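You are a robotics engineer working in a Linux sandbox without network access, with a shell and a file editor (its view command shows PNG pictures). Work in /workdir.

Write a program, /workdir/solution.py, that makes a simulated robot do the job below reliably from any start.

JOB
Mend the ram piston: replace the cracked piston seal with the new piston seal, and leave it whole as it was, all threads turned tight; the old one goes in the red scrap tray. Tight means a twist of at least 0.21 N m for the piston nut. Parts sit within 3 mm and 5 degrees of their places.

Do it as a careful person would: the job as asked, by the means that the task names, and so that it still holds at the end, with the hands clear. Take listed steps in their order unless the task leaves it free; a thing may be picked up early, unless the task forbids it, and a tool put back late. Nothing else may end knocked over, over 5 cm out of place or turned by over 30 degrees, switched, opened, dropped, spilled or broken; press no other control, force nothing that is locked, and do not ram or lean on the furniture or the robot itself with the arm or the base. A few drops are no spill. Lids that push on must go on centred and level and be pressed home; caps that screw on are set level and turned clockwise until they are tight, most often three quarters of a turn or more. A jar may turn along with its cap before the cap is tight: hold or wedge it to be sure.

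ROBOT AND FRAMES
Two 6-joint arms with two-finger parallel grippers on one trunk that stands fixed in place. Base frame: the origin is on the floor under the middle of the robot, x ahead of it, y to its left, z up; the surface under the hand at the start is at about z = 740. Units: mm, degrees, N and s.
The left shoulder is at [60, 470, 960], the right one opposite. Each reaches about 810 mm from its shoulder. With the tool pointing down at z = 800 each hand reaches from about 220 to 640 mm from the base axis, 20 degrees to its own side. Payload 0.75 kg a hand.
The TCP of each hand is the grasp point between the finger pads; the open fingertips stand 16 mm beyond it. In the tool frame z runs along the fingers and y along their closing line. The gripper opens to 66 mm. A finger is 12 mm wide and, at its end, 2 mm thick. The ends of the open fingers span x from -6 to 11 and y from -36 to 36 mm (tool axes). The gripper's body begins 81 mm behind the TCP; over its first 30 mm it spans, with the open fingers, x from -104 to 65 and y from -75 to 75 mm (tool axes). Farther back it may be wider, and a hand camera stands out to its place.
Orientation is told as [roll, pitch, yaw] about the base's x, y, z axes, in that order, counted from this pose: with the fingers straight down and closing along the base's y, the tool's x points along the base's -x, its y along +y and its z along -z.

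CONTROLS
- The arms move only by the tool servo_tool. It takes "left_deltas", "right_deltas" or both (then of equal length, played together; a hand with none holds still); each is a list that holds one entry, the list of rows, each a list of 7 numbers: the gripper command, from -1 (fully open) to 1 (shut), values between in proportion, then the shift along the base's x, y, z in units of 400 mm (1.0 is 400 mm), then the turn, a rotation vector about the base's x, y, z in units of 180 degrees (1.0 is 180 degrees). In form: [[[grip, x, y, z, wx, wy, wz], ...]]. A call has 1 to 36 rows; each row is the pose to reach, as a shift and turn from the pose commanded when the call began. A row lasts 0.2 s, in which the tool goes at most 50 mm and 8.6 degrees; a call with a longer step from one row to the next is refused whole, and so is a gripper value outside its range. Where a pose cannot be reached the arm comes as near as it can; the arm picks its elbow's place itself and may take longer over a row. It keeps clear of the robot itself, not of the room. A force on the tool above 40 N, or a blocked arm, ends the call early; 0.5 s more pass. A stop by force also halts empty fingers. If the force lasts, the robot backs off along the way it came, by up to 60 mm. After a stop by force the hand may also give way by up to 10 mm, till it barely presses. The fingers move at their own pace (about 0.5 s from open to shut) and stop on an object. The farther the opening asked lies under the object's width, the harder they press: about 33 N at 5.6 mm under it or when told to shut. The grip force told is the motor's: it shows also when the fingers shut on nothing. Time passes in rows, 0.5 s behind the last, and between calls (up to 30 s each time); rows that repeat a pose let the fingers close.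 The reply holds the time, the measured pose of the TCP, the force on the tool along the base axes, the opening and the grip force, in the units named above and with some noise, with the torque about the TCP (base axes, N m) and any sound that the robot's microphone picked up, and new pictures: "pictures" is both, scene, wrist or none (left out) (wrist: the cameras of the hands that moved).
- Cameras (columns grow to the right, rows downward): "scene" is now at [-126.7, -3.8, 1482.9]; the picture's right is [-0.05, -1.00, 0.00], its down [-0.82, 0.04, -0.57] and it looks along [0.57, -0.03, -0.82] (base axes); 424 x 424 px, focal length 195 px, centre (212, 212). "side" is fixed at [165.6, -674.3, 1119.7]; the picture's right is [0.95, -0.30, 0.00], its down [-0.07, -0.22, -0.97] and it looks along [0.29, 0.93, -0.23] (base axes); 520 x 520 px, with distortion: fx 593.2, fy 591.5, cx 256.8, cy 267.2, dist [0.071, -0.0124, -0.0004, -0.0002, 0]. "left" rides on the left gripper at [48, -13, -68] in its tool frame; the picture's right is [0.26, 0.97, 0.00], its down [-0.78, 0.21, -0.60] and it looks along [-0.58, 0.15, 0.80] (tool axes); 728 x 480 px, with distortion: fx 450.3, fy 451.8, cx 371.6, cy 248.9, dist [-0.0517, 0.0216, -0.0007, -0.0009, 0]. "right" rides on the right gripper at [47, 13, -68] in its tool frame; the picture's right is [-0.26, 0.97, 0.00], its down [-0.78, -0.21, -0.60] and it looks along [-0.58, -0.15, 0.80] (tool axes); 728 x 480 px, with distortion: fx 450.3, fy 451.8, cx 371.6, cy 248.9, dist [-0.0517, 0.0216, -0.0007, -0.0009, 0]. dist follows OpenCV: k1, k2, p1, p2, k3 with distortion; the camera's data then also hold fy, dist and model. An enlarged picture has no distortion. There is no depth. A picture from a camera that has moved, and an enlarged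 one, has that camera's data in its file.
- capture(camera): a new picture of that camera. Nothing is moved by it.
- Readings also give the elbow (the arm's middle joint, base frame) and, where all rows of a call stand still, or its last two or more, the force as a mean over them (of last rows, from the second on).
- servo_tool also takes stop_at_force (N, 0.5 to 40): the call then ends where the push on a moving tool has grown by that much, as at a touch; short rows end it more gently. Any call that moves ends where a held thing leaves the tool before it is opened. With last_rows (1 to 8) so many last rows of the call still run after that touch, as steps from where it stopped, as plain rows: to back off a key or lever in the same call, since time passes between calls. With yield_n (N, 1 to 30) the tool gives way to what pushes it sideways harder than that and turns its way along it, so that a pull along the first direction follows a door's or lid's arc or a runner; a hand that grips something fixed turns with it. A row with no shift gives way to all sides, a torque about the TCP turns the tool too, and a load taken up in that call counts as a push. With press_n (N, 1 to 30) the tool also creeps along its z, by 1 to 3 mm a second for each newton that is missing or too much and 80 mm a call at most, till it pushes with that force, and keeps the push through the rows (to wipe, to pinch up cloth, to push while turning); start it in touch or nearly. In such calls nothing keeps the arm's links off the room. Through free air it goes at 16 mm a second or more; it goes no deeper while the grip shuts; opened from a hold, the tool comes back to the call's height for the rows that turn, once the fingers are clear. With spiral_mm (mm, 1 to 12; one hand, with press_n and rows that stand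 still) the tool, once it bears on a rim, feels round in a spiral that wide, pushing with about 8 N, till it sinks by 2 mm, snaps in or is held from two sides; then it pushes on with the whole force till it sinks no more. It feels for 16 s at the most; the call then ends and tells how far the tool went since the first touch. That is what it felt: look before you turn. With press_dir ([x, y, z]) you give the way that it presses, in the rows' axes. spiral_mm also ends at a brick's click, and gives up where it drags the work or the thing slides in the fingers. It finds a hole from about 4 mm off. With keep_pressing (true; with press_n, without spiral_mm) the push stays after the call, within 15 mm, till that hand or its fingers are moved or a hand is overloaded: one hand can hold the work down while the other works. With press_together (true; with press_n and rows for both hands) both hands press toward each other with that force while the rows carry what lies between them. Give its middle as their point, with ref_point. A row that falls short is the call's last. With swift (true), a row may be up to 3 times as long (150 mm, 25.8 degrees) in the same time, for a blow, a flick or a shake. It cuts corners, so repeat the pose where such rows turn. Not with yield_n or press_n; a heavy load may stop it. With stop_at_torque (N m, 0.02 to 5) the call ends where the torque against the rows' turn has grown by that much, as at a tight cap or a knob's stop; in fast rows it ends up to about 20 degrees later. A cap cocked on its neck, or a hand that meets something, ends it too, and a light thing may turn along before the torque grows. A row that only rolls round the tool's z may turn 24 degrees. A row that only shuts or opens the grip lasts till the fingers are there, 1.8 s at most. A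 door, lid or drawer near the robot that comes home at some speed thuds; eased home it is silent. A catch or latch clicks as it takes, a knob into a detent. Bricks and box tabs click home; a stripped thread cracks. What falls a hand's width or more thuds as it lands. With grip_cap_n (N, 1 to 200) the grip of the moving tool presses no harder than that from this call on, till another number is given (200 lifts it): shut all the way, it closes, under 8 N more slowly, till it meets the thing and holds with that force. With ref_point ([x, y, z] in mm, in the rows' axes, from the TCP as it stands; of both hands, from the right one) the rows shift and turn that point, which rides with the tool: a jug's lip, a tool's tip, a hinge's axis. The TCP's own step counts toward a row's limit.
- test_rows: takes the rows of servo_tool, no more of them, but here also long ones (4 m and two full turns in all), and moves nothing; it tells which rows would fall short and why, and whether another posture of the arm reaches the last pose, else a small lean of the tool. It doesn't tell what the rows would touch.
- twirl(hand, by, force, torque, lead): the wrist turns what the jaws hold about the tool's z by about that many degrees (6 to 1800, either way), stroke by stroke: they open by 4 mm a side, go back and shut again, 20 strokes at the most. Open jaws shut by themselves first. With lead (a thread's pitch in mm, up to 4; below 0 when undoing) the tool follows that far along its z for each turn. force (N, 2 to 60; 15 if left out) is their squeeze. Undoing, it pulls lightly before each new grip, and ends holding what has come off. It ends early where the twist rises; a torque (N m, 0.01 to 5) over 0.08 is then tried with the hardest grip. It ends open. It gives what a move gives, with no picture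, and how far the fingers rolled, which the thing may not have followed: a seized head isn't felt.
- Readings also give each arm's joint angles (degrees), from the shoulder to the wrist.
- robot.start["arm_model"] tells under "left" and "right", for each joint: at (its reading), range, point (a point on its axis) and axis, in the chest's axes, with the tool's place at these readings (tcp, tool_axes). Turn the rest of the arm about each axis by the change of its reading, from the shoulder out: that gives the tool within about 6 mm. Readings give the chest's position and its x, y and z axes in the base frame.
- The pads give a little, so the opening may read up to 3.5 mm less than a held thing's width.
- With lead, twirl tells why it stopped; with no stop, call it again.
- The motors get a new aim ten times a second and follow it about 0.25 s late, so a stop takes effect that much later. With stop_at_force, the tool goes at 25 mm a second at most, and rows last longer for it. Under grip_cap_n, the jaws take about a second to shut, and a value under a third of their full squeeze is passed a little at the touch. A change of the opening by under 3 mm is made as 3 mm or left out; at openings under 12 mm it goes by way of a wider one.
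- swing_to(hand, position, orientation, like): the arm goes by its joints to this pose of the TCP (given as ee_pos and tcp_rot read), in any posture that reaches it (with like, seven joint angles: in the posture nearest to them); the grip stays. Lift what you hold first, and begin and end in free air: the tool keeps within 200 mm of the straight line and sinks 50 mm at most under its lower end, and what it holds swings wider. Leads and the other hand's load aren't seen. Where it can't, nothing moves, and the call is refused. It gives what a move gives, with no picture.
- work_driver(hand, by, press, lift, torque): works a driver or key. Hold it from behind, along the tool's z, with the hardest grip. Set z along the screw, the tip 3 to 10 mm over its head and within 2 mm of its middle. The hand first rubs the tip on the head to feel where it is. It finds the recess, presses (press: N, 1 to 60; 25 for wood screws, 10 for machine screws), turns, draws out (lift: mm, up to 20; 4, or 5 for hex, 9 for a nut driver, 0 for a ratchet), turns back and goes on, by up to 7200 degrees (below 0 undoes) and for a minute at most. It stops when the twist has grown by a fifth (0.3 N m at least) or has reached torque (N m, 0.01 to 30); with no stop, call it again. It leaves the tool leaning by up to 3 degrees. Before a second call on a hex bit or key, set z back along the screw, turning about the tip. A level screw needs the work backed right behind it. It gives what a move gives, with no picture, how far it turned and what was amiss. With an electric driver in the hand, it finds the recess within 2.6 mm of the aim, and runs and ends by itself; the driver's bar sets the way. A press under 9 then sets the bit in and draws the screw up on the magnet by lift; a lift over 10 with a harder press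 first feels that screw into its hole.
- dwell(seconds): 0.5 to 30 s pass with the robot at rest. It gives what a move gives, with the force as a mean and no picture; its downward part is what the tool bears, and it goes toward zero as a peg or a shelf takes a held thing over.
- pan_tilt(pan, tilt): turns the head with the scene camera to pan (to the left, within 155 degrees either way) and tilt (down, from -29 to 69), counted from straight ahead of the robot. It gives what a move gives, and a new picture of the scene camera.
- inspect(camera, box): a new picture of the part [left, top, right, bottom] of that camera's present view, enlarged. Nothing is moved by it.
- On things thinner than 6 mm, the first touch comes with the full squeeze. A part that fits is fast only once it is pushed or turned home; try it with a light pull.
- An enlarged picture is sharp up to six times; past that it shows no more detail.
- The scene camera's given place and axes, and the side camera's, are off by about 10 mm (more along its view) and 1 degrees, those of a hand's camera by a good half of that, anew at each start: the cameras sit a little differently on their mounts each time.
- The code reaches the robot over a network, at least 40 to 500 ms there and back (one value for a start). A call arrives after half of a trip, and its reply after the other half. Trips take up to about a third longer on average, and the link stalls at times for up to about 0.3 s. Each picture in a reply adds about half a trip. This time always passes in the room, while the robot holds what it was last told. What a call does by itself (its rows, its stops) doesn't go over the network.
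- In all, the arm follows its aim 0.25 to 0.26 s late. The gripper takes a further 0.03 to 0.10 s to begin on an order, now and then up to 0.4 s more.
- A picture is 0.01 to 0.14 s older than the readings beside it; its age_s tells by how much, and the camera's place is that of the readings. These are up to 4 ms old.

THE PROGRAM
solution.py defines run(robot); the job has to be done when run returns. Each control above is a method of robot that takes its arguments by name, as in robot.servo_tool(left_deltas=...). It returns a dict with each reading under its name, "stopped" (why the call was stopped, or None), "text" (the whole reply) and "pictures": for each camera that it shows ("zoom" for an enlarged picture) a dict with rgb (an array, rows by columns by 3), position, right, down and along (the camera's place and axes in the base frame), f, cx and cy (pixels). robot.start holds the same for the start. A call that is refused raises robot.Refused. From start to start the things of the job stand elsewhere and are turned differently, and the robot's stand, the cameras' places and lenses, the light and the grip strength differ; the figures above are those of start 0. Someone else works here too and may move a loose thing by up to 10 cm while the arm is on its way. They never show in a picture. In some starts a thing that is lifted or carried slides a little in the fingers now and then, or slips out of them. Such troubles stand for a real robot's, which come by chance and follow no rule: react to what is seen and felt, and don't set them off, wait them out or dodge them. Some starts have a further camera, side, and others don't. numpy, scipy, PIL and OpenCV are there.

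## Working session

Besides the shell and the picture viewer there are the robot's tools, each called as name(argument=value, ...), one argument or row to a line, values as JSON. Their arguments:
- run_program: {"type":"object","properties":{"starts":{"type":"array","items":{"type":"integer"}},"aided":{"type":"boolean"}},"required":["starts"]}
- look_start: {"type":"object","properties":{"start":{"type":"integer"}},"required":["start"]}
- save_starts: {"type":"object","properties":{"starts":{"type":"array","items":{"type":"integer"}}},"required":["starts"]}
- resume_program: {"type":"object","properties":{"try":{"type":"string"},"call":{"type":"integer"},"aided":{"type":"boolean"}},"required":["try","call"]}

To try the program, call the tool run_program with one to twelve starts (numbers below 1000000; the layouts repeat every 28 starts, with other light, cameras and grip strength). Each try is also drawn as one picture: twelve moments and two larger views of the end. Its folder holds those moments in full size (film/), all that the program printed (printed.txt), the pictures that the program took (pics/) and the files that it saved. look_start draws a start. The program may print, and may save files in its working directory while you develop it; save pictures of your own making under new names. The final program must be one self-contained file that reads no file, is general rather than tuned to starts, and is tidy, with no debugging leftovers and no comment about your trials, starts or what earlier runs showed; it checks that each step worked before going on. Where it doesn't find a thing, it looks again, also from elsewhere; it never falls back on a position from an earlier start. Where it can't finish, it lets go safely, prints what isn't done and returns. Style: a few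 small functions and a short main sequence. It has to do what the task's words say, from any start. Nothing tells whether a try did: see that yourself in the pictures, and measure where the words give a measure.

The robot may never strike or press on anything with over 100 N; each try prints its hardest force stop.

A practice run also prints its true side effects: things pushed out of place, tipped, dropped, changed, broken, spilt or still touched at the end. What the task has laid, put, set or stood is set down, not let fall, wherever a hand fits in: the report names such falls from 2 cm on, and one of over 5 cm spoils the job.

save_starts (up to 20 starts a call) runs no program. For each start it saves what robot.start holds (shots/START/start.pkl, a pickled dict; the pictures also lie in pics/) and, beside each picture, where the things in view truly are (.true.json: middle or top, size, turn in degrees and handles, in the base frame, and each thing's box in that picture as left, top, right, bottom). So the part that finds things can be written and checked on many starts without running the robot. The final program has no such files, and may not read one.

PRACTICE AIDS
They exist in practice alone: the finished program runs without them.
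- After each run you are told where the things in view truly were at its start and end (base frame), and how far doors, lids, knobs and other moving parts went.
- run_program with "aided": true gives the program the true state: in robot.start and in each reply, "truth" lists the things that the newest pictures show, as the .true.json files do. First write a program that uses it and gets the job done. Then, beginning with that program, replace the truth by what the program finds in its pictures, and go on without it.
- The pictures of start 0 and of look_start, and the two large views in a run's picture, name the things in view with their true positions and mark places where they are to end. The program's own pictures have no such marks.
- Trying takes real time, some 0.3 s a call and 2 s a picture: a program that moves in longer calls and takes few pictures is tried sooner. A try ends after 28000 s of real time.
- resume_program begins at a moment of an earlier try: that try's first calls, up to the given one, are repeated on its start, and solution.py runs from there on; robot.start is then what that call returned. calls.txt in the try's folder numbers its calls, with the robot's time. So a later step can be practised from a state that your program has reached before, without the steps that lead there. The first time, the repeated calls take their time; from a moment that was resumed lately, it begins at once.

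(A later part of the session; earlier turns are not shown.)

```bash
cd /workdir && cat dev/e5.py dev/e6.py dev/e7.py dev/e8.py dev/e9.py dev/e10.py; for r in 011 012 013 014 015 016 017; do echo == $r; head -c 2500 runs/${r}_start0/printed.txt; done
```

```text
def zoom(robot, box=(225, 215, 315, 305)):
    robot.inspect(camera='side', box=list(box))

def run(robot):
    robot = Logged(robot); L, W = thaw(robot, '/workdir/runs/008_start0/end.pkl')
    L.reading = robot.dwell(seconds=0.5); show(L, 'start')
    L.command = L.joints(L.read_pose()) + [0, -0.5, 0.2, 0, 0, 0]
    L.jaws(50)
    yaw = heading(-L.pose()[:3, 0]); print('yaw', yaw)
    parts = [('nut', 186, 166.5, 0, 50), ('washer', 172.5, 154.5, 3.5, 50), ('end plate', 161, 142.5, 3.5, 66), ('guide', 150.5, 132.5, 3.5, 66), ('back', 143.5, 125.5, 3.5, 66), ('cracked', 131.5, 113.5, 3.5, 66)]
    spots = [(460, 330), (380, 330), (300, 330), (300, 250), (300, 170), (310, 60)]
    for (name, z, foot, dx, op), spot in zip(parts, spots):
        grasp = W @ spin(yaw + 0.8) @ frame(DOWN, (dx, 0, z))
        L.jaws(op)
        L.settle(W @ spin(yaw + 0.8) @ frame(DOWN, (dx, 0, 200)), 1.0); L.look(); zoom(robot)
        L.settle(grasp, pace=10); show(L, 'at ' + name)
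        keep('at_' + name[:3], L, W)
        L.jaws(0, pictures='wrist'); show(L, 'shut'); truth(L.reading, name); zoom(robot)
        T = L.pose()
        for k in range(1, 8):
            L.move(shift(z=6) @ L.pose(), 3); show(L, 'pull')
            if L.reading['stopped'] or L.pose()[2, 3] > T[2, 3] + 15: break
        L.move(shift(z=190 - foot) @ T, 8, pictures='wrist'); show(L, 'up'); truth(L.reading, name); zoom(robot)
        if L.reading['stopped'] or L.value('width') < 10: break
        if name == 'nut':
            L.roll(-yaw if yaw < 0 else 360 - yaw) if False else L.roll(-yaw); yaw = 0; show(L, 'unrolled')
        L.move(frame(DOWN, (*spot, L.pose()[2, 3]))); show(L, 'over')
        L.move(frame(DOWN, (*spot, 741 + z - foot + 15)), 20); show(L, 'near')
        for k in range(3):
            L.move(frame(DOWN, (*spot, L.pose()[2, 3] - 7)), 4, pictures='wrist' if k == 2 else 'none'); show(L, 'down')
        truth(L.reading, name)
        L.jaws(op); L.move(shift(z=40) @ L.pose(), 10, pictures='wrist'); show(L, 'left it'); truth(L.reading, name)
        L.move(frame(DOWN, (*spot, 960)))
        keep('after_' + name[:3], L, W)
    L.settle(W @ frame(DOWN, (0, 0, 200)), 1.0); L.look(); zoom(robot); keep('end', L, W)

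def zoom(robot, box=(225, 215, 315, 305)):
    robot.inspect(camera='side', box=list(box))

def run(robot):
    robot = Logged(robot); L, W = thaw(robot, '/workdir/runs/009_start0/at_gui.pkl')
    L.reading = robot.dwell(seconds=0.5); show(L, 'start')
    L.command = L.joints(L.read_pose()) + [0, -0.5, 0.2, 0, 0, 0]
    L.jaws(66); show(L, 'opened'); L.move(W @ frame(DOWN, (0, 0, 230)), 10); show(L, 'up')
    for tg in ([440, 185, 980], [460, 185, 970]):
        o = L.call('swing_to', hand='left', position=tg, orientation=[1.5, 2.5, 0]); show(L, 'swung'); print(o['left_ee_pos'], o['left_tcp_rot']); extra(o)
        L.command = L.joints(frame(Rotation.from_euler('xyz', [1.5, 2.5, 0], degrees=True).as_matrix() @ DOWN, tg)); print(L.command - L.joints(L.read_pose()))
        L.roll(-170); show(L, 'rolled'); print(L.command - L.joints(L.read_pose())); L.roll(170); show(L, 'back'); print(L.command - L.joints(L.read_pose()))
    parts = [('guide', 150.5, 132.5, 3.5, 66), ('back', 143.5, 125.5, 3.5, 66), ('cracked', 131.5, 113.5, 3.5, 66)]
    spots = [(300, 250), (300, 170), (310, 60)]
    for (name, z, foot, dx, op), spot in zip(parts, spots):
      for attempt in range(3):
        grasp = W @ frame(DOWN, (dx, 0, z))
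        L.jaws(op)
        L.settle(W @ frame(DOWN, (dx, 0, 200)), 1.5); L.look(); zoom(robot)
        L.settle(grasp, 1.0, pace=10); show(L, 'at ' + name)
        keep('at_' + name[:3], L, W)
        if name == 'cracked':
            for cap in (3, 6, 12):
                L.jaws(0, rows=8, grip_cap_n=cap, pictures='wrist'); show(L, 'cap %d' % cap)
            L.jaws(0, grip_cap_n=200)
        L.jaws(0, pictures='wrist'); show(L, 'shut'); truth(L.reading, name); zoom(robot)
        T = L.pose()
        for k in range(1, 10):
            L.move(shift(z=6) @ L.pose(), 3, pictures='wrist'); show(L, 'pull'); truth(L.reading, name)
            if L.reading['stopped'] or L.pose()[2, 3] > T[2, 3] + 150 - foot: break
        if not L.reading['stopped']:
            L.move(shift(z=190 - foot) @ T, 8, pictures='wrist'); show(L, 'up'); truth(L.reading, name); zoom(robot)
        if L.reading['stopped']:
            L.command = L.joints(L.read_pose()) + [0, -0.5, 0.2, 0, 0, 0]; continue
        L.move(frame(DOWN, (*spot, L.pose()[2, 3]))); show(L, 'over')
        L.move(frame(DOWN, (*spot, 741 + z - foot + 15)), 20); show(L, 'near')
        for k in range(3):
            L.move(frame(DOWN, (*spot, L.pose()[2, 3] - 7)), 4, pictures='wrist' if k == 2 else 'none'); show(L, 'down')
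        truth(L.reading, name)
        L.jaws(op); L.move(shift(z=40) @ L.pose(), 10, pictures='wrist'); show(L, 'left it'); truth(L.reading, name)
        L.move(frame(DOWN, (*spot, 960)))
        keep('after_' + name[:3], L, W)
        break
    L.settle(W @ frame(DOWN, (0, 0, 200)), 1.0); L.look(); zoom(robot); keep('end', L, W)

def zoom(robot, box=(225, 215, 315, 305)):
    robot.inspect(camera='side', box=list(box))

def tube_edges(r, b, h, sides=48):
    O, B = polygon(r, sides), polygon(b)
    c = 0.5 if sides == 48 else 0.2
    top, foot, mouth, exit_ = rim(O, h - c), rim(O, c), rim(B, h - 0.8), rim(B, 0.8)
    def edges(eye):
        def facing(E): return ((eye[:2] - E[:, :2]) * E[:, 4:2:-1] * [1, -1]).sum(1) > 0
        def through(E, z): return norm(E[:, :2] + (eye[:2] - E[:, :2]) * (z - E[0, 2]) / (eye[2] - E[0, 2]), axis=1) < b - 0.2
        return np.r_[top[~facing(top) | (sides == 6)], foot[facing(foot)], mouth[facing(mouth)], exit_[through(exit_, h - 0.8)]]
    return edges

def run(robot):
    robot = Logged(robot); L, W = thaw(robot, '/workdir/runs/010_start0/after_bac.pkl')
    L.reading = robot.dwell(seconds=0.5); show(L, 'start'); L.look(); print([(t['name'], t.get('centre')) for t in L.reading['truth']])
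    nut = tube_edges(17.2, 10.4, 14, 6)
    L.jaws(50); L.move(frame(DOWN, (440, 330, 960))); L.settle(frame(DOWN, (460, 330, 795)), 2)
    v = L.look(); P, q = fit([(v, nut)], shift(460, 331, 740), [8, 8, 4, 1, 1, 5], (20, 14, 10, 8, 6, 4, 3, 2, 2)); print('nut', untwist(P), q); overlay(v, P, nut, 'nut1')
    P = frame(turn([0, 0, heading(P[:3, 0])]), P[:3, 3])
    L.settle(P @ frame(DOWN, (0, 0, 19)), pace=10); show(L, 'at nut'); L.jaws(0); show(L, 'shut'); H = inv(L.pose()) @ P
    L.move(shift(z=15) @ L.pose(), 5); v = L.look(); P, q = fit([(v, nut)], L.pose() @ H, [2, 2, 2, 3, 3, 3]); H = inv(L.pose()) @ P; print('H', untwist(frame(DOWN) @ H), q); overlay(v, P, nut, 'nut2')
    L.move(frame(DOWN, (460, 330, 960))); L.move(W @ frame(DOWN, (0, 0, 215))); L.roll(130)
    L.settle(W @ spin(130) @ shift(z=177) @ inv(H), pace=10); show(L, 'over rod'); truth(L.look() and L.reading, 'nut'); zoom(robot)
    L.move(W @ spin(130) @ shift(z=168) @ inv(H), 2); show(L, 'down'); truth(L.look() and L.reading, 'nut')
    L.move(shift(z=-4) @ L.pose(), 2); show(L, 'pressed'); truth(L.look() and L.reading, 'nut'); zoom(robot)
    keep('on', L, W, H)
    for k in range(2):
        L.roll(-150); show(L, 'half'); L.roll(-150, pictures='wrist'); show(L, 'rolled'); truth(L.reading, 'nut'); extra(L.reading)
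        z = L.pose()[2, 3]; L.move(shift(z=4) @ L.pose()); L.jaws(50); show(L, 'open'); L.roll(300); show(L, 'back')
        if k == 1: break
        L.settle(W @ spin(130) @ frame(DOWN, (0, 0, z - W[2, 3]))); L.jaws(0); show(L, 'shut'); L.move(shift(z=-4) @ L.pose(), 2); show(L, 'pressed')
    L.jaws(66); L.move(shift(z=20) @ L.pose()); L.roll(-130)
    L.settle(W @ frame(DOWN, (3.5, 0, 200)), 1.5); L.look(); zoom(robot)
    L.settle(W @ frame(DOWN, (3.5, 0, 131.5)), 1.0, pace=10); L.jaws(0); show(L, 'seal'); keep('seal', L, W)
    for k in range(16):
        L.move(shift(z=5) @ L.pose(), 2.5, pictures='wrist'); show(L, 'pull'); truth(L.reading, 'cracked', 'body', 'nut'); extra(L.reading)
        if k > 3: zoom(robot)
        if L.reading['stopped'] or L.pose()[2, 3] > 950: break
    keep('end', L, W)

def zoom(robot, box=(225, 215, 315, 305)):
    robot.inspect(camera='side', box=list(box))

def run(robot):
    robot = Logged(robot); L, W = thaw(robot, '/workdir/runs/012_start0/seal.pkl')
    L.reading = robot.dwell(seconds=0.5); show(L, 'start')
    base = L.command.copy(); z0 = L.pose()[2, 3]
    for top in (33, 40, 50):
        for z in np.arange(6, top + 1, 4):
            L.move(W @ frame(DOWN, (3.5, 0, z0 - W[2, 3] + z)), 3, pictures='wrist'); show(L, 'pull'); truth(L.reading, 'cracked', 'body')
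            if L.value('ft_force')[2] < -25: break
        L.move(shift(z=-28) @ L.pose(), 4, pictures='wrist'); show(L, 'lowered'); truth(L.reading, 'cracked', 'body')
        L.jaws(66, pictures='wrist'); show(L, 'open'); truth(L.reading, 'cracked', 'body'); zoom(robot)
        zs = [t['centre'][2] for t in L.reading['truth'] if 'cracked' in t['name']][0]
        L.settle(W @ frame(DOWN, (3.5, 0, zs - 740 + 11.5)), 0.8, pace=10); L.jaws(0); show(L, 'seal'); z0 = L.pose()[2, 3] - (zs - 860)

def zoom(robot, box=(225, 215, 315, 305)):
    robot.inspect(camera='side', box=list(box))

def run(robot):
    robot = Logged(robot); L, W = thaw(robot, '/workdir/runs/012_start0/seal.pkl')
    L.reading = robot.dwell(seconds=0.5); show(L, 'start')
    for attempt in range(3):
        L.jaws(66); L.settle(W @ frame(DOWN, (0.5, 0, 131.5)), 0.8, pace=10); L.jaws(0); show(L, 'seal'); z0 = L.pose()[2, 3] - W[2, 3]
        L.move(shift(z=45) @ L.pose(), 3, pictures='wrist'); show(L, 'pull'); truth(L.reading, 'cracked', 'body')
        if not L.reading['stopped']: break
        L.command = L.joints(L.read_pose()) + [0, -1, 0, 0, -0.7, 0]
    for k in range(6):
        L.move(shift(z=4) @ L.pose(), 3, pictures='wrist'); show(L, 'pull'); truth(L.reading, 'cracked', 'body')
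        for a in (40, -80, 40):
            L.roll(a, pictures='wrist'); show(L, 'twist'); truth(L.reading, 'cracked', 'body', 'nut')
        zoom(robot)
        if L.pose()[2, 3] - W[2, 3] > z0 + 70 or L.value('width') < 40: break

def run(robot):
    robot = Logged(robot); L, W = thaw(robot, '/workdir/runs/008_start0/s0.pkl')
    L.reading = robot.dwell(seconds=0.5); show(L, 'start'); L.grip = 1.0
    L.command = L.command + [0, 0, 0, 0, 0, 300]
    def state(tag):
        print(tag, 'cmd %.1f q %.1f lag %.2f' % (L.command[5], L.value('joint angles')[6], L.command[5] - L.value('joint angles')[6]), 'Tz', L.value('torque')[2], 'w', L.value('width'), 'z', L.pose()[2, 3].round(1), L.reading['stopped'] or '', [l for l in L.reading['text'].split('\n') if 'sound' in l or 'hear' in l])
    state('start'); L.roll(-120); state('r'); L.roll(-120); state('r')
    for k in range(30):
        L.play(np.outer([1, 1, 1], [0, 0, 0, 0, 0, -3]), pictures='wrist' if k % 5 == 4 else 'none'); state('step')
        if k % 5 == 4: truth(L.reading, 'nut', 'washer')
== 011
#1 start [298.3 169.3 961.3] [ 0.    0.02 -0.03] F [-2.4, 2.3, -1.7] Tz 0.01 w 66.0 0.1 
Traceback (most recent call last):
  File "solution.py", line 386, in run
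    L.reading = robot.dwell(seconds=0.5); show(L, 'start'); L.look(); print([(t['name'], t['centre']) for t in L.reading['truth']])
                                                                                         ~^^^^^^^^^^
KeyError: 'centre'
== 012
#1 start [298.3 169.3 961.3] [ 0.    0.02 -0.03] F [-2.4, 2.3, -1.7] Tz 0.01 w 66.0 0.1 
[('piston body', [460.0, 180.0, 854.0]), ('guide ring', [460.0, 180.0, 842.0]), ('back-up ring', [460.0, 180.0, 850.0]), ('new piston seal', [544.0, 334.0, 746.0]), ('back-up ring', [295.0, 162.0, 743.0]), ('guide ring', [296.0, 244.0, 745.0]), ('piston end plate', [299.0, 323.0, 746.0]), ('thrust washer', [378.0, 326.0, 744.0]), ('piston nut', [459.0, 327.0, 747.0]), ('cracked piston seal', [460.0, 180.0, 860.0]), ('scrap', None), ('red scrap tray', [460.0, -105.0, 757.0]), ('leaflet', [723.0, 238.0, 873.0])]
nut [459.1  330.75 739.1   -0.35   1.47  -0.15] 0.9626168224299065
#11 at nut [458.5 330.8 757.8] [-0.01  0.06 -0.19] F [2.1, 0.1, -2.3] Tz -0.04 w 50.0 0.1 
#12 shut [458.5 330.7 757.9] [-0.01  0.06 -0.19] F [-0.1, 0.1, 0.3] Tz -0.04 w 29.0 32.6 
H [  0.42   0.14 -17.66   0.05   1.57   0.15] 0.9285714285714286
#23 over rod [460.  185.4 935.5] [  2.11  -0.92 128.69] F [0.7, -0.4, -1.3] Tz 0.04 w 29.0 33.5 
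    truth [('piston nut', [458.0, 181.0, 924.0], -21.0, 1)]
#26 down [461.7 184.4 930.1] [  1.32  -0.8  129.07] F [2.0, -1.3, 0.6] Tz -0.02 w 29.0 32.8 
    truth [('piston nut', [460.0, 179.0, 918.0], -20.0, 1)]
#28 pressed [461.8 184.9 927.2] [  1.21  -0.74 129.17] F [-1.2, 0.3, 0.6] Tz -0.03 w 29.0 33.0 
    truth [('piston nut', [460.0, 180.0, 915.0], -20.0, 0)]
#31 half [460.4 185.8 926.5] [  1.18   1.03 -20.37] F [-2.8, 1.2, -0.5] Tz 0.1 w 29.0 32.6 
#32 rolled [462.3 185.7 926. ] [  -0.5     1.77 -170.11] F [-0.4, 0.2, -0.6] Tz 0.08 w 29.0 33.3 
    truth [('piston nut', [460.0, 180.0, 914.0], 40.0, 0)]
    []
#34 open [461.7 185.7 925.6] [  -0.94    1.77 -170.62] F [-2.6, 0.9, -1.4] Tz -0.03 w 50.0 0.1 
#36 back [461.7 186.2 927.5] [  1.39  -1.01 128.57] F [0.8, 0.2, -0.2] Tz -0.08 w 50.0 0.1 
#42 shut [460.9 186.  926.3] [ -0.3   -0.18 128.82] F [-1.0, 1.5, 0.3] Tz 0.01 w 29.0 33.3 
#43 pressed [461.  185.9 926.3] [ -0.3   -0.18 128.82] F [-3.3, 2.2, 2.0] Tz -0.02 w 29.0 33.2 
#44 half [461.3 185.6 925.6] [ -0.28  -0.34 -20.39] F [3.5, -1.9, 4.5] Tz 0.07 w 29.0 33.0 
#45 rolled [460.7 185.8 925.1] [  -0.     -0.59 -170.12] F [-4.7, 3.3, 0.1] Tz 0.12 w 29.0 32.7 
    truth [('piston nut', [460.0, 180.0, 913.0], 101.0, 0)]
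    []
#47 open [460.8 186.8 925.3] [  -0.04    0.07 -170.92] F [-2.3, 1.9, -0.7] Tz 0.03 w 50.0 0.2 
#49 back [461.1 186.4 926.7] [  0.04  -0.09 128.43] F [-2.5, 1.8, -0.9] Tz -0.05 w 50.0 0.0 
#58 seal [463.1 185.3 873.1] [-0.07  0.0== 013
#1 start [463.9 185.5 873. ] [-0.07 -0.03 -0.71] F [1.6, -1.5, 2.5] Tz 0.02 w 49.5 32.5 
#2 pull [463.6 185.6 874.2] [ 0.13  0.07 -0.71] F [2.2, -2.3, -4.8] Tz -0.06 w 49.5 33.5 
    truth [('piston body', [460.0, 180.0, 855.0], -89.0, 0), ('cracked piston seal', [460.0, 180.0, 861.0], -89.0, 0)]
#3 pull [463.5 185.8 877.4] [ 0.34  0.37 -0.71] F [3.5, -2.9, -8.5] Tz 0.0 w 49.5 33.2 
    truth [('piston body', [460.0, 180.0, 858.0], -88.0, 0), ('cracked piston seal', [459.0, 180.0, 864.0], -88.0, 0)]
#4 pull [463.1 185.9 883.4] [ 0.34  0.37 -0.81] F [8.7, -5.5, -7.2] Tz 0.0 w 49.5 33.1 
    truth [('piston body', [460.0, 180.0, 864.0], -89.0, 0), ('cracked piston seal', [459.0, 180.0, 870.0], -88.0, 1)]
#5 pull [462.9 186.1 895.8] [ 0.04 -0.13 -0.81] F [1.1, -1.1, -6.0] Tz 0.03 w 49.5 33.6 
    truth [('piston body', [460.0, 180.0, 876.0], -89.0, 0), ('cracked piston seal', [459.0, 180.0, 883.0], -88.0, 0)]
#6 pull [462.9 186.1 895.9] [ 0.04 -0.13 -0.81] F [1.2, -0.8, -5.9] Tz 0.0 w 49.5 33.0 
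    truth [('piston body', [460.0, 180.0, 876.0], -89.0, 0), ('cracked piston seal', [459.0, 180.0, 883.0], -88.0, 0)]
#7 pull [462.6 186.1 897.2] [ 0.14 -0.03 -0.81] F [-0.2, 0.3, -9.5] Tz -0.06 w 49.5 33.0 
    truth [('piston body', [460.0, 180.0, 877.0], -89.0, 0), ('cracked piston seal', [459.0, 180.0, 884.0], -88.0, 0)]
#8 pull [462.7 186.  901.8] [ 0.34  0.37 -0.81] F [3.2, -1.3, -9.7] Tz 0.02 w 49.5 33.1 
    truth [('piston body', [460.0, 180.0, 877.0], -88.0, 0), ('cracked piston seal', [459.0, 180.0, 889.0], -88.0, 0)]
#9 lowered [463.4 185.7 880.4] [ 0.05  0.17 -1.01] F [-2.0, 1.4, -3.4] Tz 0.01 w 49.5 33.1 
    truth [('piston body', [460.0, 180.0, 856.0], -89.0, 0), ('cracked piston seal', [459.0, 180.0, 867.0], -89.0, 0)]
#10 open [463.8 185.4 880.5] [ 0.05 -0.03 -1.01] F [1.9, -1.0, -0.1] Tz -0.01 w 65.5 0.0 
    truth [('piston body', [460.0, 180.0, 854.0], -89.0, 0), ('cracked piston seal', [459.0, 180.0, 865.0], -89.0, 0)]
#13 seal [462.9 185.5 878.9] [-0.06  0.07 -0.91] F [1.4, -0.2, -0.4] Tz -0.04 w 49.5 32.9 
#14 pull [462.6 185.7 879. ] [ 0.04  0.17 -0.91] F [0.6, 0.8, 0.7] Tz -0.01 w 49.5 32.4 
    truth [('piston body', [460.0, 180.0, 854.0], -89.0, 0), ('cracked piston seal', [459.0, 180.0, 865.0], -89.0, 0)]
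#15 pull [462.7 185.5 879.8] [ 0.13  0.17 -0.81] F [0.3, -0.2, -3.5] Tz -0.04 w 49.5 33.0 
    truth [('piston body', [460.0, 180.0, 855.0], -89.0, 0), ('cracked piston seal', [459.0, 180.0, 866.0], -89.0, 0)]
#16 pull [462.7 185.5 884.2== 014
#1 start [463.9 185.5 873. ] [-0.07 -0.03 -0.71] F [1.6, -1.5, 2.5] Tz 0.02 w 49.5 32.5 
#9 seal [460.  185.9 873.4] [ 0.13  0.07 -0.91] F [-0.3, -0.3, 0.2] Tz -0.01 w 49.5 33.1 
#10 pull [459.8 185.7 873.5] [ 0.03  0.07 -0.81] F [3.8, -3.9, -0.4] Tz 0.06 w 49.5 33.1 
    truth [('piston body', [460.0, 180.0, 854.0], -88.0, 0), ('cracked piston seal', [460.0, 180.0, 860.0], -88.0, 0)]
#11 pull [459.6 185.7 874.5] [ 0.11  0.07 -0.61] F [5.9, -4.9, -4.3] Tz -0.03 w 49.5 32.9 
    truth [('piston body', [460.0, 180.0, 855.0], -88.0, 0), ('cracked piston seal', [460.0, 180.0, 861.0], -88.0, 0)]
#12 pull [459.6 186.  877.4] [ 0.23  0.17 -0.91] F [5.7, -4.1, -6.6] Tz 0.06 w 49.5 33.2 
    truth [('piston body', [460.0, 180.0, 858.0], -89.0, 0), ('cracked piston seal', [460.0, 180.0, 864.0], -89.0, 0)]
#13 pull [459.7 185.3 884.1] [-0.07 -0.13 -1.01] F [6.1, -3.8, -4.2] Tz 0.02 w 49.5 32.6 
    truth [('piston body', [460.0, 180.0, 865.0], -89.0, 0), ('cracked piston seal', [460.0, 180.0, 871.0], -89.0, 0)]
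#14 pull [459.4 185.9 886.4] [ 0.12  0.07 -0.61] F [3.9, -1.5, -5.9] Tz 0.0 w 49.5 33.2 
    truth [('piston body', [460.0, 180.0, 867.0], -88.0, 0), ('cracked piston seal', [460.0, 180.0, 873.0], -88.0, 0)]
#15 pull [459.6 185.8 890.1] [ 0.22  0.27 -0.71] F [4.2, -3.2, -4.7] Tz 0.0 w 49.5 33.1 
    truth [('piston body', [460.0, 180.0, 870.0], -88.0, 0), ('cracked piston seal', [460.0, 180.0, 877.0], -88.0, 0)]
#16 pull [459.6 185.9 894.7] [ 0.03 -0.03 -0.81] F [6.6, -4.2, -3.2] Tz -0.04 w 49.5 33.2 
    truth [('piston body', [460.0, 180.0, 875.0], -88.0, 0), ('cracked piston seal', [460.0, 180.0, 881.0], -88.0, 0)]
#17 pull [459.5 185.6 897.1] [ 0.12  0.17 -0.71] F [5.6, -4.0, -10.0] Tz -0.05 w 49.5 33.2 
    truth [('piston body', [460.0, 180.0, 877.0], -88.0, 0), ('cracked piston seal', [459.0, 180.0, 884.0], -88.0, 0)]
#18 pull [458.9 186.  898.1] [ 0.33  0.27 -0.91] F [6.3, -4.1, -10.4] Tz -0.02 w 49.5 33.4 
    truth [('piston body', [460.0, 180.0, 877.0], -88.0, 0), ('cracked piston seal', [459.0, 181.0, 885.0], -88.0, 0)]
#19 pull [458.8 186.  898.3] [ 0.33  0.37 -0.91] F [2.0, -1.5, -15.0] Tz 0.02 w 49.5 33.6 
    truth [('piston body', [460.0, 180.0, 877.0], -88.0, 0), ('cracked piston seal', [459.0, 181.0, 885.0], -88.0, 0)]
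#20 pull [458.8 186.1 899. ] [ 0.33  0.37 -0.91] F [4.5, -1.3, -15.6] Tz 0.0 w 49.5 32.8 
    truth [('piston body', [460.0, 180.0, 877.0], -88.0, 0), ('cracked piston seal', [459.0, 180.0, 885.0], -88.0, 0)]
#21 pull [458.9 1== 015
#1 start [463.9 185.5 873. ] [-0.07 -0.03 -0.71] F [1.6, -1.5, 2.5] Tz 0.02 w 49.5 32.5 
#7 seal [459.9 185.3 873.3] [ 0.03  0.07 -0.91] F [0.9, -1.1, -0.4] Tz 0.0 w 49.5 33.2 
#8 pull [458.8 185.7 903.4] [ 0.24  0.47 -1.01] F [3.2, -2.1, 3.0] Tz 0.02 w 25.5 32.7 stopped in row 13 (left hand): the held thing left the tool; the commanded pose is now the measured one
    truth [('piston body', [460.0, 180.0, 854.0], -89.0, 0), ('cracked piston seal', [460.0, 180.0, 860.0], -89.0, 0)]
#9 pull [458.6 185.7 903.5] [ 0.34  0.47 -1.01] F [3.4, -2.5, 0.0] Tz 0.03 w 25.5 33.1 
    truth [('piston body', [460.0, 180.0, 854.0], -89.0, 0), ('cracked piston seal', [460.0, 180.0, 860.0], -89.0, 0)]
#10 twist [459.1 184.1 903.7] [ 0.04  0.39 38.05] F [3.5, -3.9, 0.4] Tz -0.12 w 25.5 33.3 
    truth [('piston body', [460.0, 180.0, 854.0], -89.0, 0), ('piston nut', [460.0, 180.0, 913.0], 127.0, 0), ('cracked piston seal', [460.0, 180.0, 860.0], -89.0, 0)]
#11 twist [458.9 187.3 903.3] [  0.31   0.72 -40.15] F [1.1, 0.4, -0.5] Tz 0.12 w 25.2 33.0 
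    truth [('piston body', [460.0, 180.0, 854.0], -89.0, 0), ('piston nut', [460.0, 180.0, 913.0], 49.0, 0), ('cracked piston seal', [460.0, 180.0, 860.0], -89.0, 0)]
#12 twist [458.5 186.  903.5] [ 0.36  0.57 -1.51] F [-0.7, 0.8, -0.2] Tz -0.09 w 25.2 33.2 
    truth [('piston body', [460.0, 180.0, 854.0], -89.0, 0), ('piston nut', [460.0, 180.0, 913.0], 88.0, 0), ('cracked piston seal', [460.0, 180.0, 860.0], -89.0, 0)]
#14 pull [458.4 186.  903.5] [ 0.34  0.57 -1.01] F [6.8, -4.3, -2.2] Tz 0.0 w 25.2 32.9 
    truth [('piston body', [460.0, 180.0, 854.0], -89.0, 0), ('cracked piston seal', [460.0, 180.0, 860.0], -89.0, 0)]
#15 twist [458.7 184.1 903.5] [ 0.17  0.65 37.94] F [4.2, -3.0, -6.4] Tz -0.12 w 25.2 33.4 
    truth [('piston body', [460.0, 180.0, 854.0], -89.0, 0), ('piston nut', [460.0, 180.0, 913.0], 128.0, 0), ('cracked piston seal', [460.0, 180.0, 860.0], -89.0, 0)]
#16 twist [459.1 187.6 903.3] [  0.59   0.94 -39.84] F [4.0, -2.6, -3.0] Tz 0.1 w 25.2 33.0 
    truth [('piston body', [460.0, 180.0, 854.0], -89.0, 0), ('piston nut', [460.0, 180.0, 913.0], 50.0, 0), ('cracked piston seal', [460.0, 180.0, 860.0], -89.0, 0)]
#17 twist [458.2 185.8 903.4] [ 0.48  0.77 -1.71] F [2.7, -0.4, -3.9] Tz -0.1 w 25.2 33.2 
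    truth [('piston body', [460.0, 180.0, 854.0], -89.0, 0), ('piston nut', [460.0, 180.0, 913.0], 88.0, 0), ('cracked piston seal', [460.0, 180.0, 860.0], -89.0, 0)]
#19 pull [458.1 185.8 903.4] [ 0.45  0.87 == 016
#1 start [463.9 185.5 873. ] [-0.07 -0.03 -0.71] F [1.6, -1.5, 2.5] Tz 0.02 w 49.5 32.5 
#7 seal [459.8 185.3 873. ] [ 0.13  0.07 -0.91] F [0.7, -1.0, -0.4] Tz 0.0 w 49.5 33.2 
#8 pull [458.7 185.9 901.7] [ 0.64  1.17 -1.01] F [1.3, -1.3, -18.0] Tz -0.01 w 49.5 32.6 
    truth [('piston body', [460.0, 180.0, 877.0], -88.0, 0), ('cracked piston seal', [459.0, 180.0, 888.0], -88.0, 1)]
#9 pull [458.4 186.  903.9] [ 0.74  1.27 -1.02] F [5.6, -3.7, -17.6] Tz -0.05 w 49.5 33.3 
    truth [('piston body', [460.0, 180.0, 877.0], -88.0, 0), ('cracked piston seal', [459.0, 180.0, 890.0], -88.0, 1)]
#10 twist [458.8 185.  905.4] [ 1.15  0.89 38.34] F [5.5, -4.3, -16.6] Tz -0.15 w 49.5 32.7 
    truth [('piston body', [460.0, 180.0, 877.0], -49.0, 0), ('piston nut', [460.0, 180.0, 913.0], 133.0, 0), ('cracked piston seal', [459.0, 180.0, 892.0], -49.0, 1)]
#11 twist [459.8 187.5 906.3] [  0.32   1.6  -40.32] F [5.1, -3.0, -15.3] Tz 0.1 w 49.5 33.2 
    truth [('piston body', [460.0, 180.0, 877.0], -127.0, 0), ('piston nut', [460.0, 180.0, 913.0], 73.0, 0), ('cracked piston seal', [460.0, 181.0, 893.0], -127.0, 1)]
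#12 twist [458.7 186.  906.7] [ 0.77  1.36 -1.42] F [4.3, -3.0, -12.9] Tz -0.05 w 49.5 32.4 
    truth [('piston body', [460.0, 180.0, 877.0], -88.0, 0), ('piston nut', [460.0, 180.0, 913.0], 99.0, 0), ('cracked piston seal', [459.0, 180.0, 893.0], -88.0, 1)]
#14 pull [458.7 186.  906.9] [ 0.84  1.37 -1.02] F [7.0, -6.1, -16.9] Tz 0.02 w 49.5 32.8 
    truth [('piston body', [460.0, 180.0, 877.0], -88.0, 0), ('cracked piston seal', [459.0, 180.0, 893.0], -88.0, 1)]
#15 twist [458.9 185.1 908.4] [ 1.11  0.99 38.33] F [5.7, -4.6, -16.9] Tz -0.16 w 49.5 33.1 
    truth [('piston body', [460.0, 180.0, 877.0], -49.0, 0), ('piston nut', [460.0, 180.0, 913.0], 133.0, 0), ('cracked piston seal', [459.0, 180.0, 895.0], -49.0, 1)]
#16 twist [459.5 187.5 910. ] [  0.43   1.66 -40.01] F [9.2, -5.8, -11.9] Tz 0.1 w 49.5 32.9 
    truth [('piston body', [460.0, 180.0, 877.0], -127.0, 0), ('piston nut', [460.0, 180.0, 913.0], 72.0, 0), ('cracked piston seal', [460.0, 181.0, 896.0], -127.0, 1)]
#17 twist [458.4 186.1 910.5] [ 0.86  1.46 -1.32] F [8.6, -5.3, -9.7] Tz -0.09 w 49.5 33.0 
    truth [('piston body', [460.0, 180.0, 877.0], -88.0, 0), ('piston nut', [460.0, 180.0, 913.0], 101.0, 0), ('cracked piston seal', [459.0, 180.0, 897.0], -88.0, 1)]
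#19 pull [458.3 186.2 910.8] [ 0.94  1.37 -0.92] F [10.6, -6.9, -16.1] Tz 0.01 w 49.5 32.5 
    truth [('piston body', [460.0== 017
#1 start [460.1 187.4 925.5] [  0.22  -0.44 118.94] F [0.6, -0.3, 0.9] Tz -0.08 w 29.0 32.4 
start cmd 153.8 q 153.4 lag 0.40 Tz -0.08 w 29.0 z 925.5  []
r cmd 33.8 q 34.5 lag -0.70 Tz 0.07 w 29.0 z 925.0  []
r cmd -86.2 q -85.6 lag -0.60 Tz 0.12 w 29.0 z 924.8  []
step cmd -89.2 q -89.0 lag -0.20 Tz 0.07 w 29.0 z 924.7  []
step cmd -92.2 q -91.9 lag -0.30 Tz 0.07 w 29.0 z 924.7  []
step cmd -95.2 q -94.8 lag -0.40 Tz 0.08 w 29.0 z 924.7  []
step cmd -98.2 q -98.1 lag -0.10 Tz 0.08 w 29.0 z 924.7  []
step cmd -101.2 q -100.7 lag -0.50 Tz 0.11 w 29.0 z 924.7  []
    truth [('thrust washer', [460.0, 180.0, 899.0], -90.0, 0), ('piston nut', [460.0, 180.0, 910.0], -45.0, 0)]
step cmd -104.2 q -103.9 lag -0.30 Tz 0.12 w 29.0 z 924.7  []
step cmd -107.2 q -106.9 lag -0.30 Tz 0.1 w 29.0 z 924.7  []
step cmd -110.2 q -110.0 lag -0.20 Tz 0.08 w 29.0 z 924.7  []
step cmd -113.2 q -113.0 lag -0.20 Tz 0.17 w 29.0 z 924.7  []
step cmd -116.2 q -116.0 lag -0.20 Tz 0.15 w 29.0 z 924.7  []
    truth [('thrust washer', [460.0, 180.0, 899.0], -90.0, 0), ('piston nut', [460.0, 180.0, 910.0], -60.0, 0)]
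step cmd -119.2 q -118.8 lag -0.40 Tz 0.19 w 29.0 z 924.7  []
step cmd -122.2 q -121.8 lag -0.40 Tz 0.16 w 29.0 z 924.7  []
step cmd -125.2 q -124.9 lag -0.30 Tz 0.22 w 29.0 z 924.7  []
step cmd -128.2 q -127.7 lag -0.50 Tz 0.15 w 29.0 z 924.9  []
step cmd -131.2 q -130.8 lag -0.40 Tz 0.2 w 29.0 z 925.0  []
    truth [('thrust washer', [460.0, 180.0, 899.0], -92.0, 0), ('piston nut', [460.0, 180.0, 910.0], -75.0, 0)]
step cmd -134.2 q -134.0 lag -0.20 Tz 0.2 w 29.0 z 925.0  []
step cmd -137.2 q -136.5 lag -0.70 Tz 0.29 w 29.0 z 924.9  []
step cmd -140.2 q -139.7 lag -0.50 Tz 0.29 w 29.0 z 924.9  []
step cmd -143.2 q -142.4 lag -0.80 Tz 0.32 w 29.0 z 925.0  []
step cmd -146.2 q -145.1 lag -1.10 Tz 0.48 w 29.0 z 925.0  []
    truth [('thrust washer', [460.0, 180.0, 898.0], -94.0, 0), ('piston nut', [460.0, 180.0, 909.0], -89.0, 0)]
step cmd -149.2 q -148.0 lag -1.20 Tz 0.54 w 29.0 z 925.0  []
step cmd -152.2 q -150.8 lag -1.40 Tz 0.58 w 29.0 z 925.0  []
step cmd -155.2 q -153.7 lag -1.50 Tz 0.73 w 29.0 z 925.0  []
step cmd -158.2 q -156.7 lag -1.50 Tz 0.74 w 29.0 z 925.1  []
step cmd -161.2 q -159.4 lag -1.80 Tz 0.84 w 29.0 z 924.5  []
    truth [('thrust washer', [460.0, 180.0, 898.0], -96.0, 0), ('piston nut', [460.0, 180.0, 909.0], -101.0, 0)]
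step cmd -164.2 q -162.4 lag -1.80 Tz 0.94 w 29.2 z 924.5  []
step cmd -167.2 q -165.2 lag -2.00 Tz 0.94 w 29.8 z 924.4  []
step cmd -
```

```bash
cd /workdir && cat dev/e4.py; cat runs/008_start0/printed.txt | cut -c1-170 | head -90; tail -22 runs/017_start0/printed.txt
```

```text
def ram_edges(top):
    S = [(rectangle(50.5, 60.5), 0, 7), (rectangle(26.5, 37.5), 7, 43), (polygon(15), 43, 85), (polygon(24), 84.5, 96.5), (polygon(25), 96.5, 106.5), (polygon(24.5), 106.5, 113.5), (polygon(25.3), 113.5, 125.5), (polygon(24.5), 125.5, 132.5), (polygon(25), 132.5, 142.5), (polygon(23.8), 142.5, 154.5), (polygon(17.8), 154.5, 162.5), (polygon(17.1, 6), 162.5, 176.5)]
    E = np.vstack([rim(rectangle(51.8, 62), 7.5), rim(rectangle(52, 62), 0), rim(rectangle(27.1, 38.1), 43.3), rim(rectangle(27.1, 38.1), 10.5)] + [rim(polygon(25), z) for z in (96.5, 106.5, 132.5, 142.5)] + [rim(polygon(23.8), 154.5), rim(polygon(17.1, 6), 176.5)])
    return lambda eye: E[~hidden(E[:, :3], eye, S)]

def coarse(view, W):
    hsv = cv2.cvtColor(view.rgb, cv2.COLOR_RGB2HSV); H, S_, V = [hsv[..., i].astype(int) for i in range(3)]
    maps = {'o': (H > 5) & (H < 18) & (S_ > 130), 'b': (H > 100) & (H < 118) & (S_ > 110), 'y': (H > 18) & (H < 35) & (S_ > 90), 'g': (H > 55) & (H < 85) & (S_ > 25)}
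    pts = {'o': np.r_[rim(polygon(25), 102)[18:31], rim(polygon(25), 138)[18:31]], 'b': rim(rectangle(25, 35), 44), 'y': rim(polygon(14), 176), 'g': rim(rectangle(56, 66), 0)}
    d = np.mgrid[-40:41, -40:41, 0:1].reshape(3, -1).T
    sc = sum(view.sample(maps[k].astype(np.float32), view.pixels(put(W, P[:, :3]) + d[:, None])).mean(1) for k, P in pts.items())
    return shift(*d[sc.argmax()]) @ W

def run(robot):
    robot = Logged(robot); L = Hand(robot, 'left'); R = Hand(robot, 'right')
    R.move(frame(DOWN, (330, -330, 1060)))
    W = shift(460, 180, 740); L.reading = R.reading
    L.move(frame(DOWN, (380, 180, 1000))); m0 = L.mount
    print('mount q', L.find_mount(), untwist(inv(m0) @ L.mount))
    for p in ((380, 180, 1000), (410, 180, 980), (430, 180, 965)):
        L.settle(frame(DOWN, p), 2); v = L.look()
        if p[0] == 380: W = coarse(v, W)
        W, q = fit([(v, ram_edges(0))], W, [20, 20, 20, 5, 5, 5], (14, 10, 8, 6, 4, 3, 2, 2)); overlay(v, W, ram_edges(0), 'ov%d' % p[0])
        top = put(W, [0, 0, 176.5]); print('ram', untwist(W), top, q)
        fix = levelling(W[:3, 2]); t = L.pose()[:3, 3]; plane = turn([0, 0, heading(t - L.shoulder)])
        L.error = plane.T @ fix @ plane @ L.error; W = shift(*t) @ frame(fix) @ shift(*-t) @ W
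        print('   fixed', untwist(W), turn_of(L.error))
    for z in (205,):
        for i in range(8):
            tg = W @ frame(DOWN, (0, 0, z)); L.move(tg, 10); print('   miss', L.miss(tg))
        v = L.look(); W, q = fit([(v, ram_edges(0))], W, [3, 3, 3, .2, .2, .5]); print('ram', untwist(W), put(W, [0, 0, 176.5]), q)
    L.roll(-180); show(L, 'rolled')
    tg = W @ spin(-180) @ frame(DOWN, (0, 0, 182)); L.jaws(50)
    for i in range(8):
        L.settle(tg); show(L, 'at nut')
        keep('s%d' % i, L, W)
        L.jaws(0); show(L, 'shut')
        L.roll(150); show(L, 'half'); print(L.command - L.joints(L.read_pose())); L.roll(150); show(L, 'rolled'); extra(L.reading)
        T = L.pose(); L.move(shift(z=10) @ T, 4, pictures='wrist'); show(L, 'pull'); truth(L.reading, 'nut')
        if L.pose()[2, 3] > T[2, 3] + 5: break
        L.play([L.joints(L.read_pose()) - L.joints(shift(z=10) @ L.read_pose())] * 2)
        L.jaws(50); show(L, 'open'); L.roll(-300); show(L, 'back'); tg = shift(z=1) @ tg
    L.move(shift(z=25) @ L.pose(), 5, pictures='wrist'); show(L, 'up'); truth(L.reading, 'nut'); keep('end', L, W)
    robot.inspect(camera='side', box=[225, 200, 315, 290])
mount q 0.9769585253456221 [-6.66 -0.29 -0.85  0.43  0.34  0.21]
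ram [447.59 188.11 736.65   0.57   2.66  -0.76] [455.76 186.3  912.95] 0.8154613466334164
   fixed [459.71 185.43 739.97   0.     0.    -0.76] [ 1.35 -2.36 -0.  ]
ram [459.37 185.01 740.77  -0.12   0.1   -0.81] [459.68 185.37 917.27] 0.7973684210526316
   fixed [459.79 185.49 740.87  -0.     0.    -0.81] [ 1.5  -2.36 -0.  ]
ram [459.83 185.58 741.04  -0.03   0.03  -0.76] [459.94 185.67 917.54] 0.7583081570996979
   fixed [459.96 185.69 741.06  -0.     0.    -0.76] [ 1.54 -2.37 -0.  ]
   miss [ 0.86 -1.41  1.16 -0.13 -0.27  0.05]
   miss [-1.54 -0.21 -2.34  0.17  0.22  0.04]
   miss [-0.64  1.09 -1.04  0.09  0.23 -0.06]
   miss [-1.44  1.49 -0.84  0.19  0.42 -0.05]
   miss [ 1.36 -0.41  1.76 -0.32 -0.27 -0.05]
   miss [ 0.16 -0.11 -0.14 -0.13 -0.17  0.05]
   miss [-1.24  0.49  0.46  0.08  0.33  0.04]
   miss [-0.14 -0.31  1.06 -0.13  0.03  0.04]
ram [459.51 185.67 741.55   0.06   0.04  -0.82] [459.62 185.48 918.05] 0.7432432432432432
#23 rolled [459.1 185.4 945.2] [  0.59   0.15 179.59] F [3.9, -2.8, 0.6] Tz 0.02 w 66.0 0.1 
#31 at nut [459.2 185.6 924.4] [  0.11  -0.35 179.19] F [-1.4, 0.8, -1.7] Tz 0.02 w 50.0 0.1 
#32 shut [458.9 185.5 924.4] [  0.27  -0.35 179.19] F [2.7, -2.8, 0.7] Tz -0.03 w 29.0 33.0 
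#33 half [462.7 184.7 924.9] [  0.33  -1.01 -31.49] F [0.9, -0.9, 0.4] Tz -0.12 w 29.0 32.9 
[ 0.02 -1.13  0.29  0.47 -0.27  0.54]
#34 rolled [460.  187.3 925.5] [  0.22  -0.45 118.74] F [-0.5, 0.9, 0.9] Tz -0.09 w 29.0 33.2 
    []
#35 pull [459.7 187.3 925.8] [  0.65  -0.41 118.95] F [4.4, -2.6, -12.7] Tz -0.05 w 29.0 33.9 
    truth [('piston nut', [460.0, 180.0, 911.0], -150.0, 0)]
#37 open [459.9 187.7 925.7] [  0.65  -0.42 118.95] F [1.4, -1.3, 1.0] Tz 0.03 w 50.0 0.1 
#39 back [460.2 186.1 924.4] [   0.04    0.29 -179.91] F [2.9, -2.6, 0.0] Tz 0.05 w 50.0 0.1 
#41 at nut [459.6 185.4 924.6] [ -0.04  -0.21 178.89] F [1.1, -0.8, -0.2] Tz -0.06 w 50.0 0.0 
#42 shut [459.6 185.8 924.6] [ -0.05  -0.37 178.89] F [0.1, 1.1, 0.1] Tz -0.02 w 29.0 32.6 
#43 half [462.3 185.2 925.1] [  0.16  -0.85 -31.29] F [8.0, -3.8, 0.9] Tz -0.1 w 29.0 32.8 
[ 0.15 -1.11  0.26  0.37 -0.32  0.44]
#44 rolled [460.4 187.1 925.5] [  0.01  -0.33 118.73] F [3.1, -1.2, 3.3] Tz -0.09 w 29.0 33.1 
    []
#45 pull [460.1 187.  925.7] [  0.34  -0.23 118.94] F [4.6, -2.1, -12.2] Tz -0.05 w 29.0 33.0 
    truth [('piston nut', [460.0, 180.0, 912.0], 149.0, 0)]
#47 open [460.3 187.  925.7] [  0.01  -0.32 118.93] F [0.4, 0.0, -0.4] Tz -0.09 w 50.0 0.1 
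#49 back [459.4 185.2 925.4] [ -0.04   0.03 179.99] F [1.7, -0.1, -1.3] Tz 0.04 w 50.0 0.0 
#53 at nut [460.1 185.1 925.7] [ -0.2   -0.03 179.19] F [-1.1, 1.1, 0.0] Tz 0.03 w 50.0 0.1 
#54 shut [460.3 185.7 925.7] [ -0.04  -0.19 179.29] F [-2.1, 1.9, 1.3] Tz -0.02 w 29.0 33.1 
#55 half [461.9 185.2 926.3] [  0.24  -0.56 -31.38] F [-0.5, -0.2, 0.6] Tz -0.12 w 29.0 32.6 
[ 0.   -0.73  0.21  0.3  -0.86  0.44]
#56 rolled [460.7 186.6 926.9] [  0.12  -0.4  118.44] F [-0.1, 1.8, 1.5] Tz -0.08 w 29.0 33.5 
    []
#57 pull [460.4 186.6 927.1] [  0.54  -0.34 119.15] F [1.3, -1.1, -10.7] Tz -0.04 w 29.0 33.3 
    truth [('piston nut', [460.0, 180.0, 913.0], 90.0, 0)]
#59 open [461.2 186.2 927. ] [ -0.1   -0.24 119.13] F [0.0, 1.4, -0.4] Tz -0.03 w 50.0 0.0 
#61 back [460.3 185.6 925.9] [ -0.04   0.01 179.89] F [-1.5, 1.8, -0.1] Tz 0.04 w 50.0 0.1 
#67 at nut [460.  185.7 926.7] [  0.11  -0.04 179.19] F [0.8, -0.1, 0.1] Tz 0.03 w 50.0 0.1 
#68 shut [460.  185.7 926.8] [  0.11  -0.04 179.19] F [0.8, 0.0, 0.3] Tz 0.0 w 29.0 32.8 
#69 half [462.1 185.5 927.3] [  0.21  -0.66 -31.19] F [4.5, -2.7, 1.0] Tz -0.14 w 29.0 32.8 
[-0.05 -1.02  0.3   0.34 -0.5   0.38]
#70 rolled [460.5 186.7 927.9] [  0.01  -0.32 118.93] F [-0.2, 0.2, -0.3] Tz -0.11 w 29.0 33.1 
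    []
#71 pull [460.3 186.6 928.2] [  0.44  -0.28 119.14] F [-1.9, 1.0, -15.0] Tz -0.02 w 29.0 32.9 
    truth [('piston nut', [460.0, 180.0, 914.0], 30.0, 0)]
#73 open [460.5 187.  928.1] [  0.38  -0.39 119.14] F [0.0, 0.0, 0.3] Tz -0.01 w 50.0 0.1 
#75 back [460.5 186.3 927. ] [  0.12  -0.16 179.79] F [1.9, -1.3, -0.1] Tz 0.07 w 50.0 0.1 
#76 at nut [459.2 185.2 926.8] [ -0.2   -0.22 178.69] F [5.2, -3.3, 0.3] Tz 0.03 w 50.0 0.1 
#77 shut [459.4 185.6 926.7] [ -0.2   -0.38 178.69] F [4.1, -2.7, 0.4] Tz 0.0 w 29.0 32.9 
#78 half [462.5 184.8 927.4] [  0.16  -0.94 -32.19] F [6.3, -4.0, -0.1] Tz -0.08 w 29.0 33.2 
[ 0.02 -1.09  0.32  0.39 -0.21  0.83]
#79 rolled [460.1 187.  927.7] [  0.09  -0.24 118.33] F [-0.8, 0.7, -0.2] Tz -0.05 w 29.0 32.8 
    []
#80 pull [459.6 187.3 935.2] [  0.34  -0.24 118.74] F [3.4, -1.8, -2.0] Tz -0.05 w 29.0 32.9 
    truth [('piston nut', [459.0, 180.0, 923.0], -31.0, 1)]
#81 up [459.5 186.1 959.9] [  0.59   0.17 118.64] F [-1.5, 0.5, -0.6] Tz 0.05 w 0.0 25.3 stopped in row 6 (left hand): the held thing left the tool; the commanded pose is
    truth [('piston nut', [460.0, 180.0, 915.0], -32.0, 0)]
step cmd -125.2 q -124.9 lag -0.30 Tz 0.22 w 29.0 z 924.7  []
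step cmd -128.2 q -127.7 lag -0.50 Tz 0.15 w 29.0 z 924.9  []
step cmd -131.2 q -130.8 lag -0.40 Tz 0.2 w 29.0 z 925.0  []
    truth [('thrust washer', [460.0, 180.0, 899.0], -92.0, 0), ('piston nut', [460.0, 180.0, 910.0], -75.0, 0)]
step cmd -134.2 q -134.0 lag -0.20 Tz 0.2 w 29.0 z 925.0  []
step cmd -137.2 q -136.5 lag -0.70 Tz 0.29 w 29.0 z 924.9  []
step cmd -140.2 q -139.7 lag -0.50 Tz 0.29 w 29.0 z 924.9  []
step cmd -143.2 q -142.4 lag -0.80 Tz 0.32 w 29.0 z 925.0  []
step cmd -146.2 q -145.1 lag -1.10 Tz 0.48 w 29.0 z 925.0  []
    truth [('thrust washer', [460.0, 180.0, 898.0], -94.0, 0), ('piston nut', [460.0, 180.0, 909.0], -89.0, 0)]
step cmd -149.2 q -148.0 lag -1.20 Tz 0.54 w 29.0 z 925.0  []
step cmd -152.2 q -150.8 lag -1.40 Tz 0.58 w 29.0 z 925.0  []
step cmd -155.2 q -153.7 lag -1.50 Tz 0.73 w 29.0 z 925.0  []
step cmd -158.2 q -156.7 lag -1.50 Tz 0.74 w 29.0 z 925.1  []
step cmd -161.2 q -159.4 lag -1.80 Tz 0.84 w 29.0 z 924.5  []
    truth [('thrust washer', [460.0, 180.0, 898.0], -96.0, 0), ('piston nut', [460.0, 180.0, 909.0], -101.0, 0)]
step cmd -164.2 q -162.4 lag -1.80 Tz 0.94 w 29.2 z 924.5  []
step cmd -167.2 q -165.2 lag -2.00 Tz 0.94 w 29.8 z 924.4  []
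step cmd -170.2 q -168.2 lag -2.00 Tz 0.94 w 30.5 z 924.6  []
step cmd -173.2 q -171.0 lag -2.20 Tz 1.07 w 30.8 z 924.7  []
step cmd -176.2 q -173.0 lag -3.20 Tz 1.07 w 31.0 z 924.7  []
    truth [('thrust washer', [460.0, 180.0, 898.0], -98.0, 0), ('piston nut', [460.0, 180.0, 909.0], -108.0, 0)]
```

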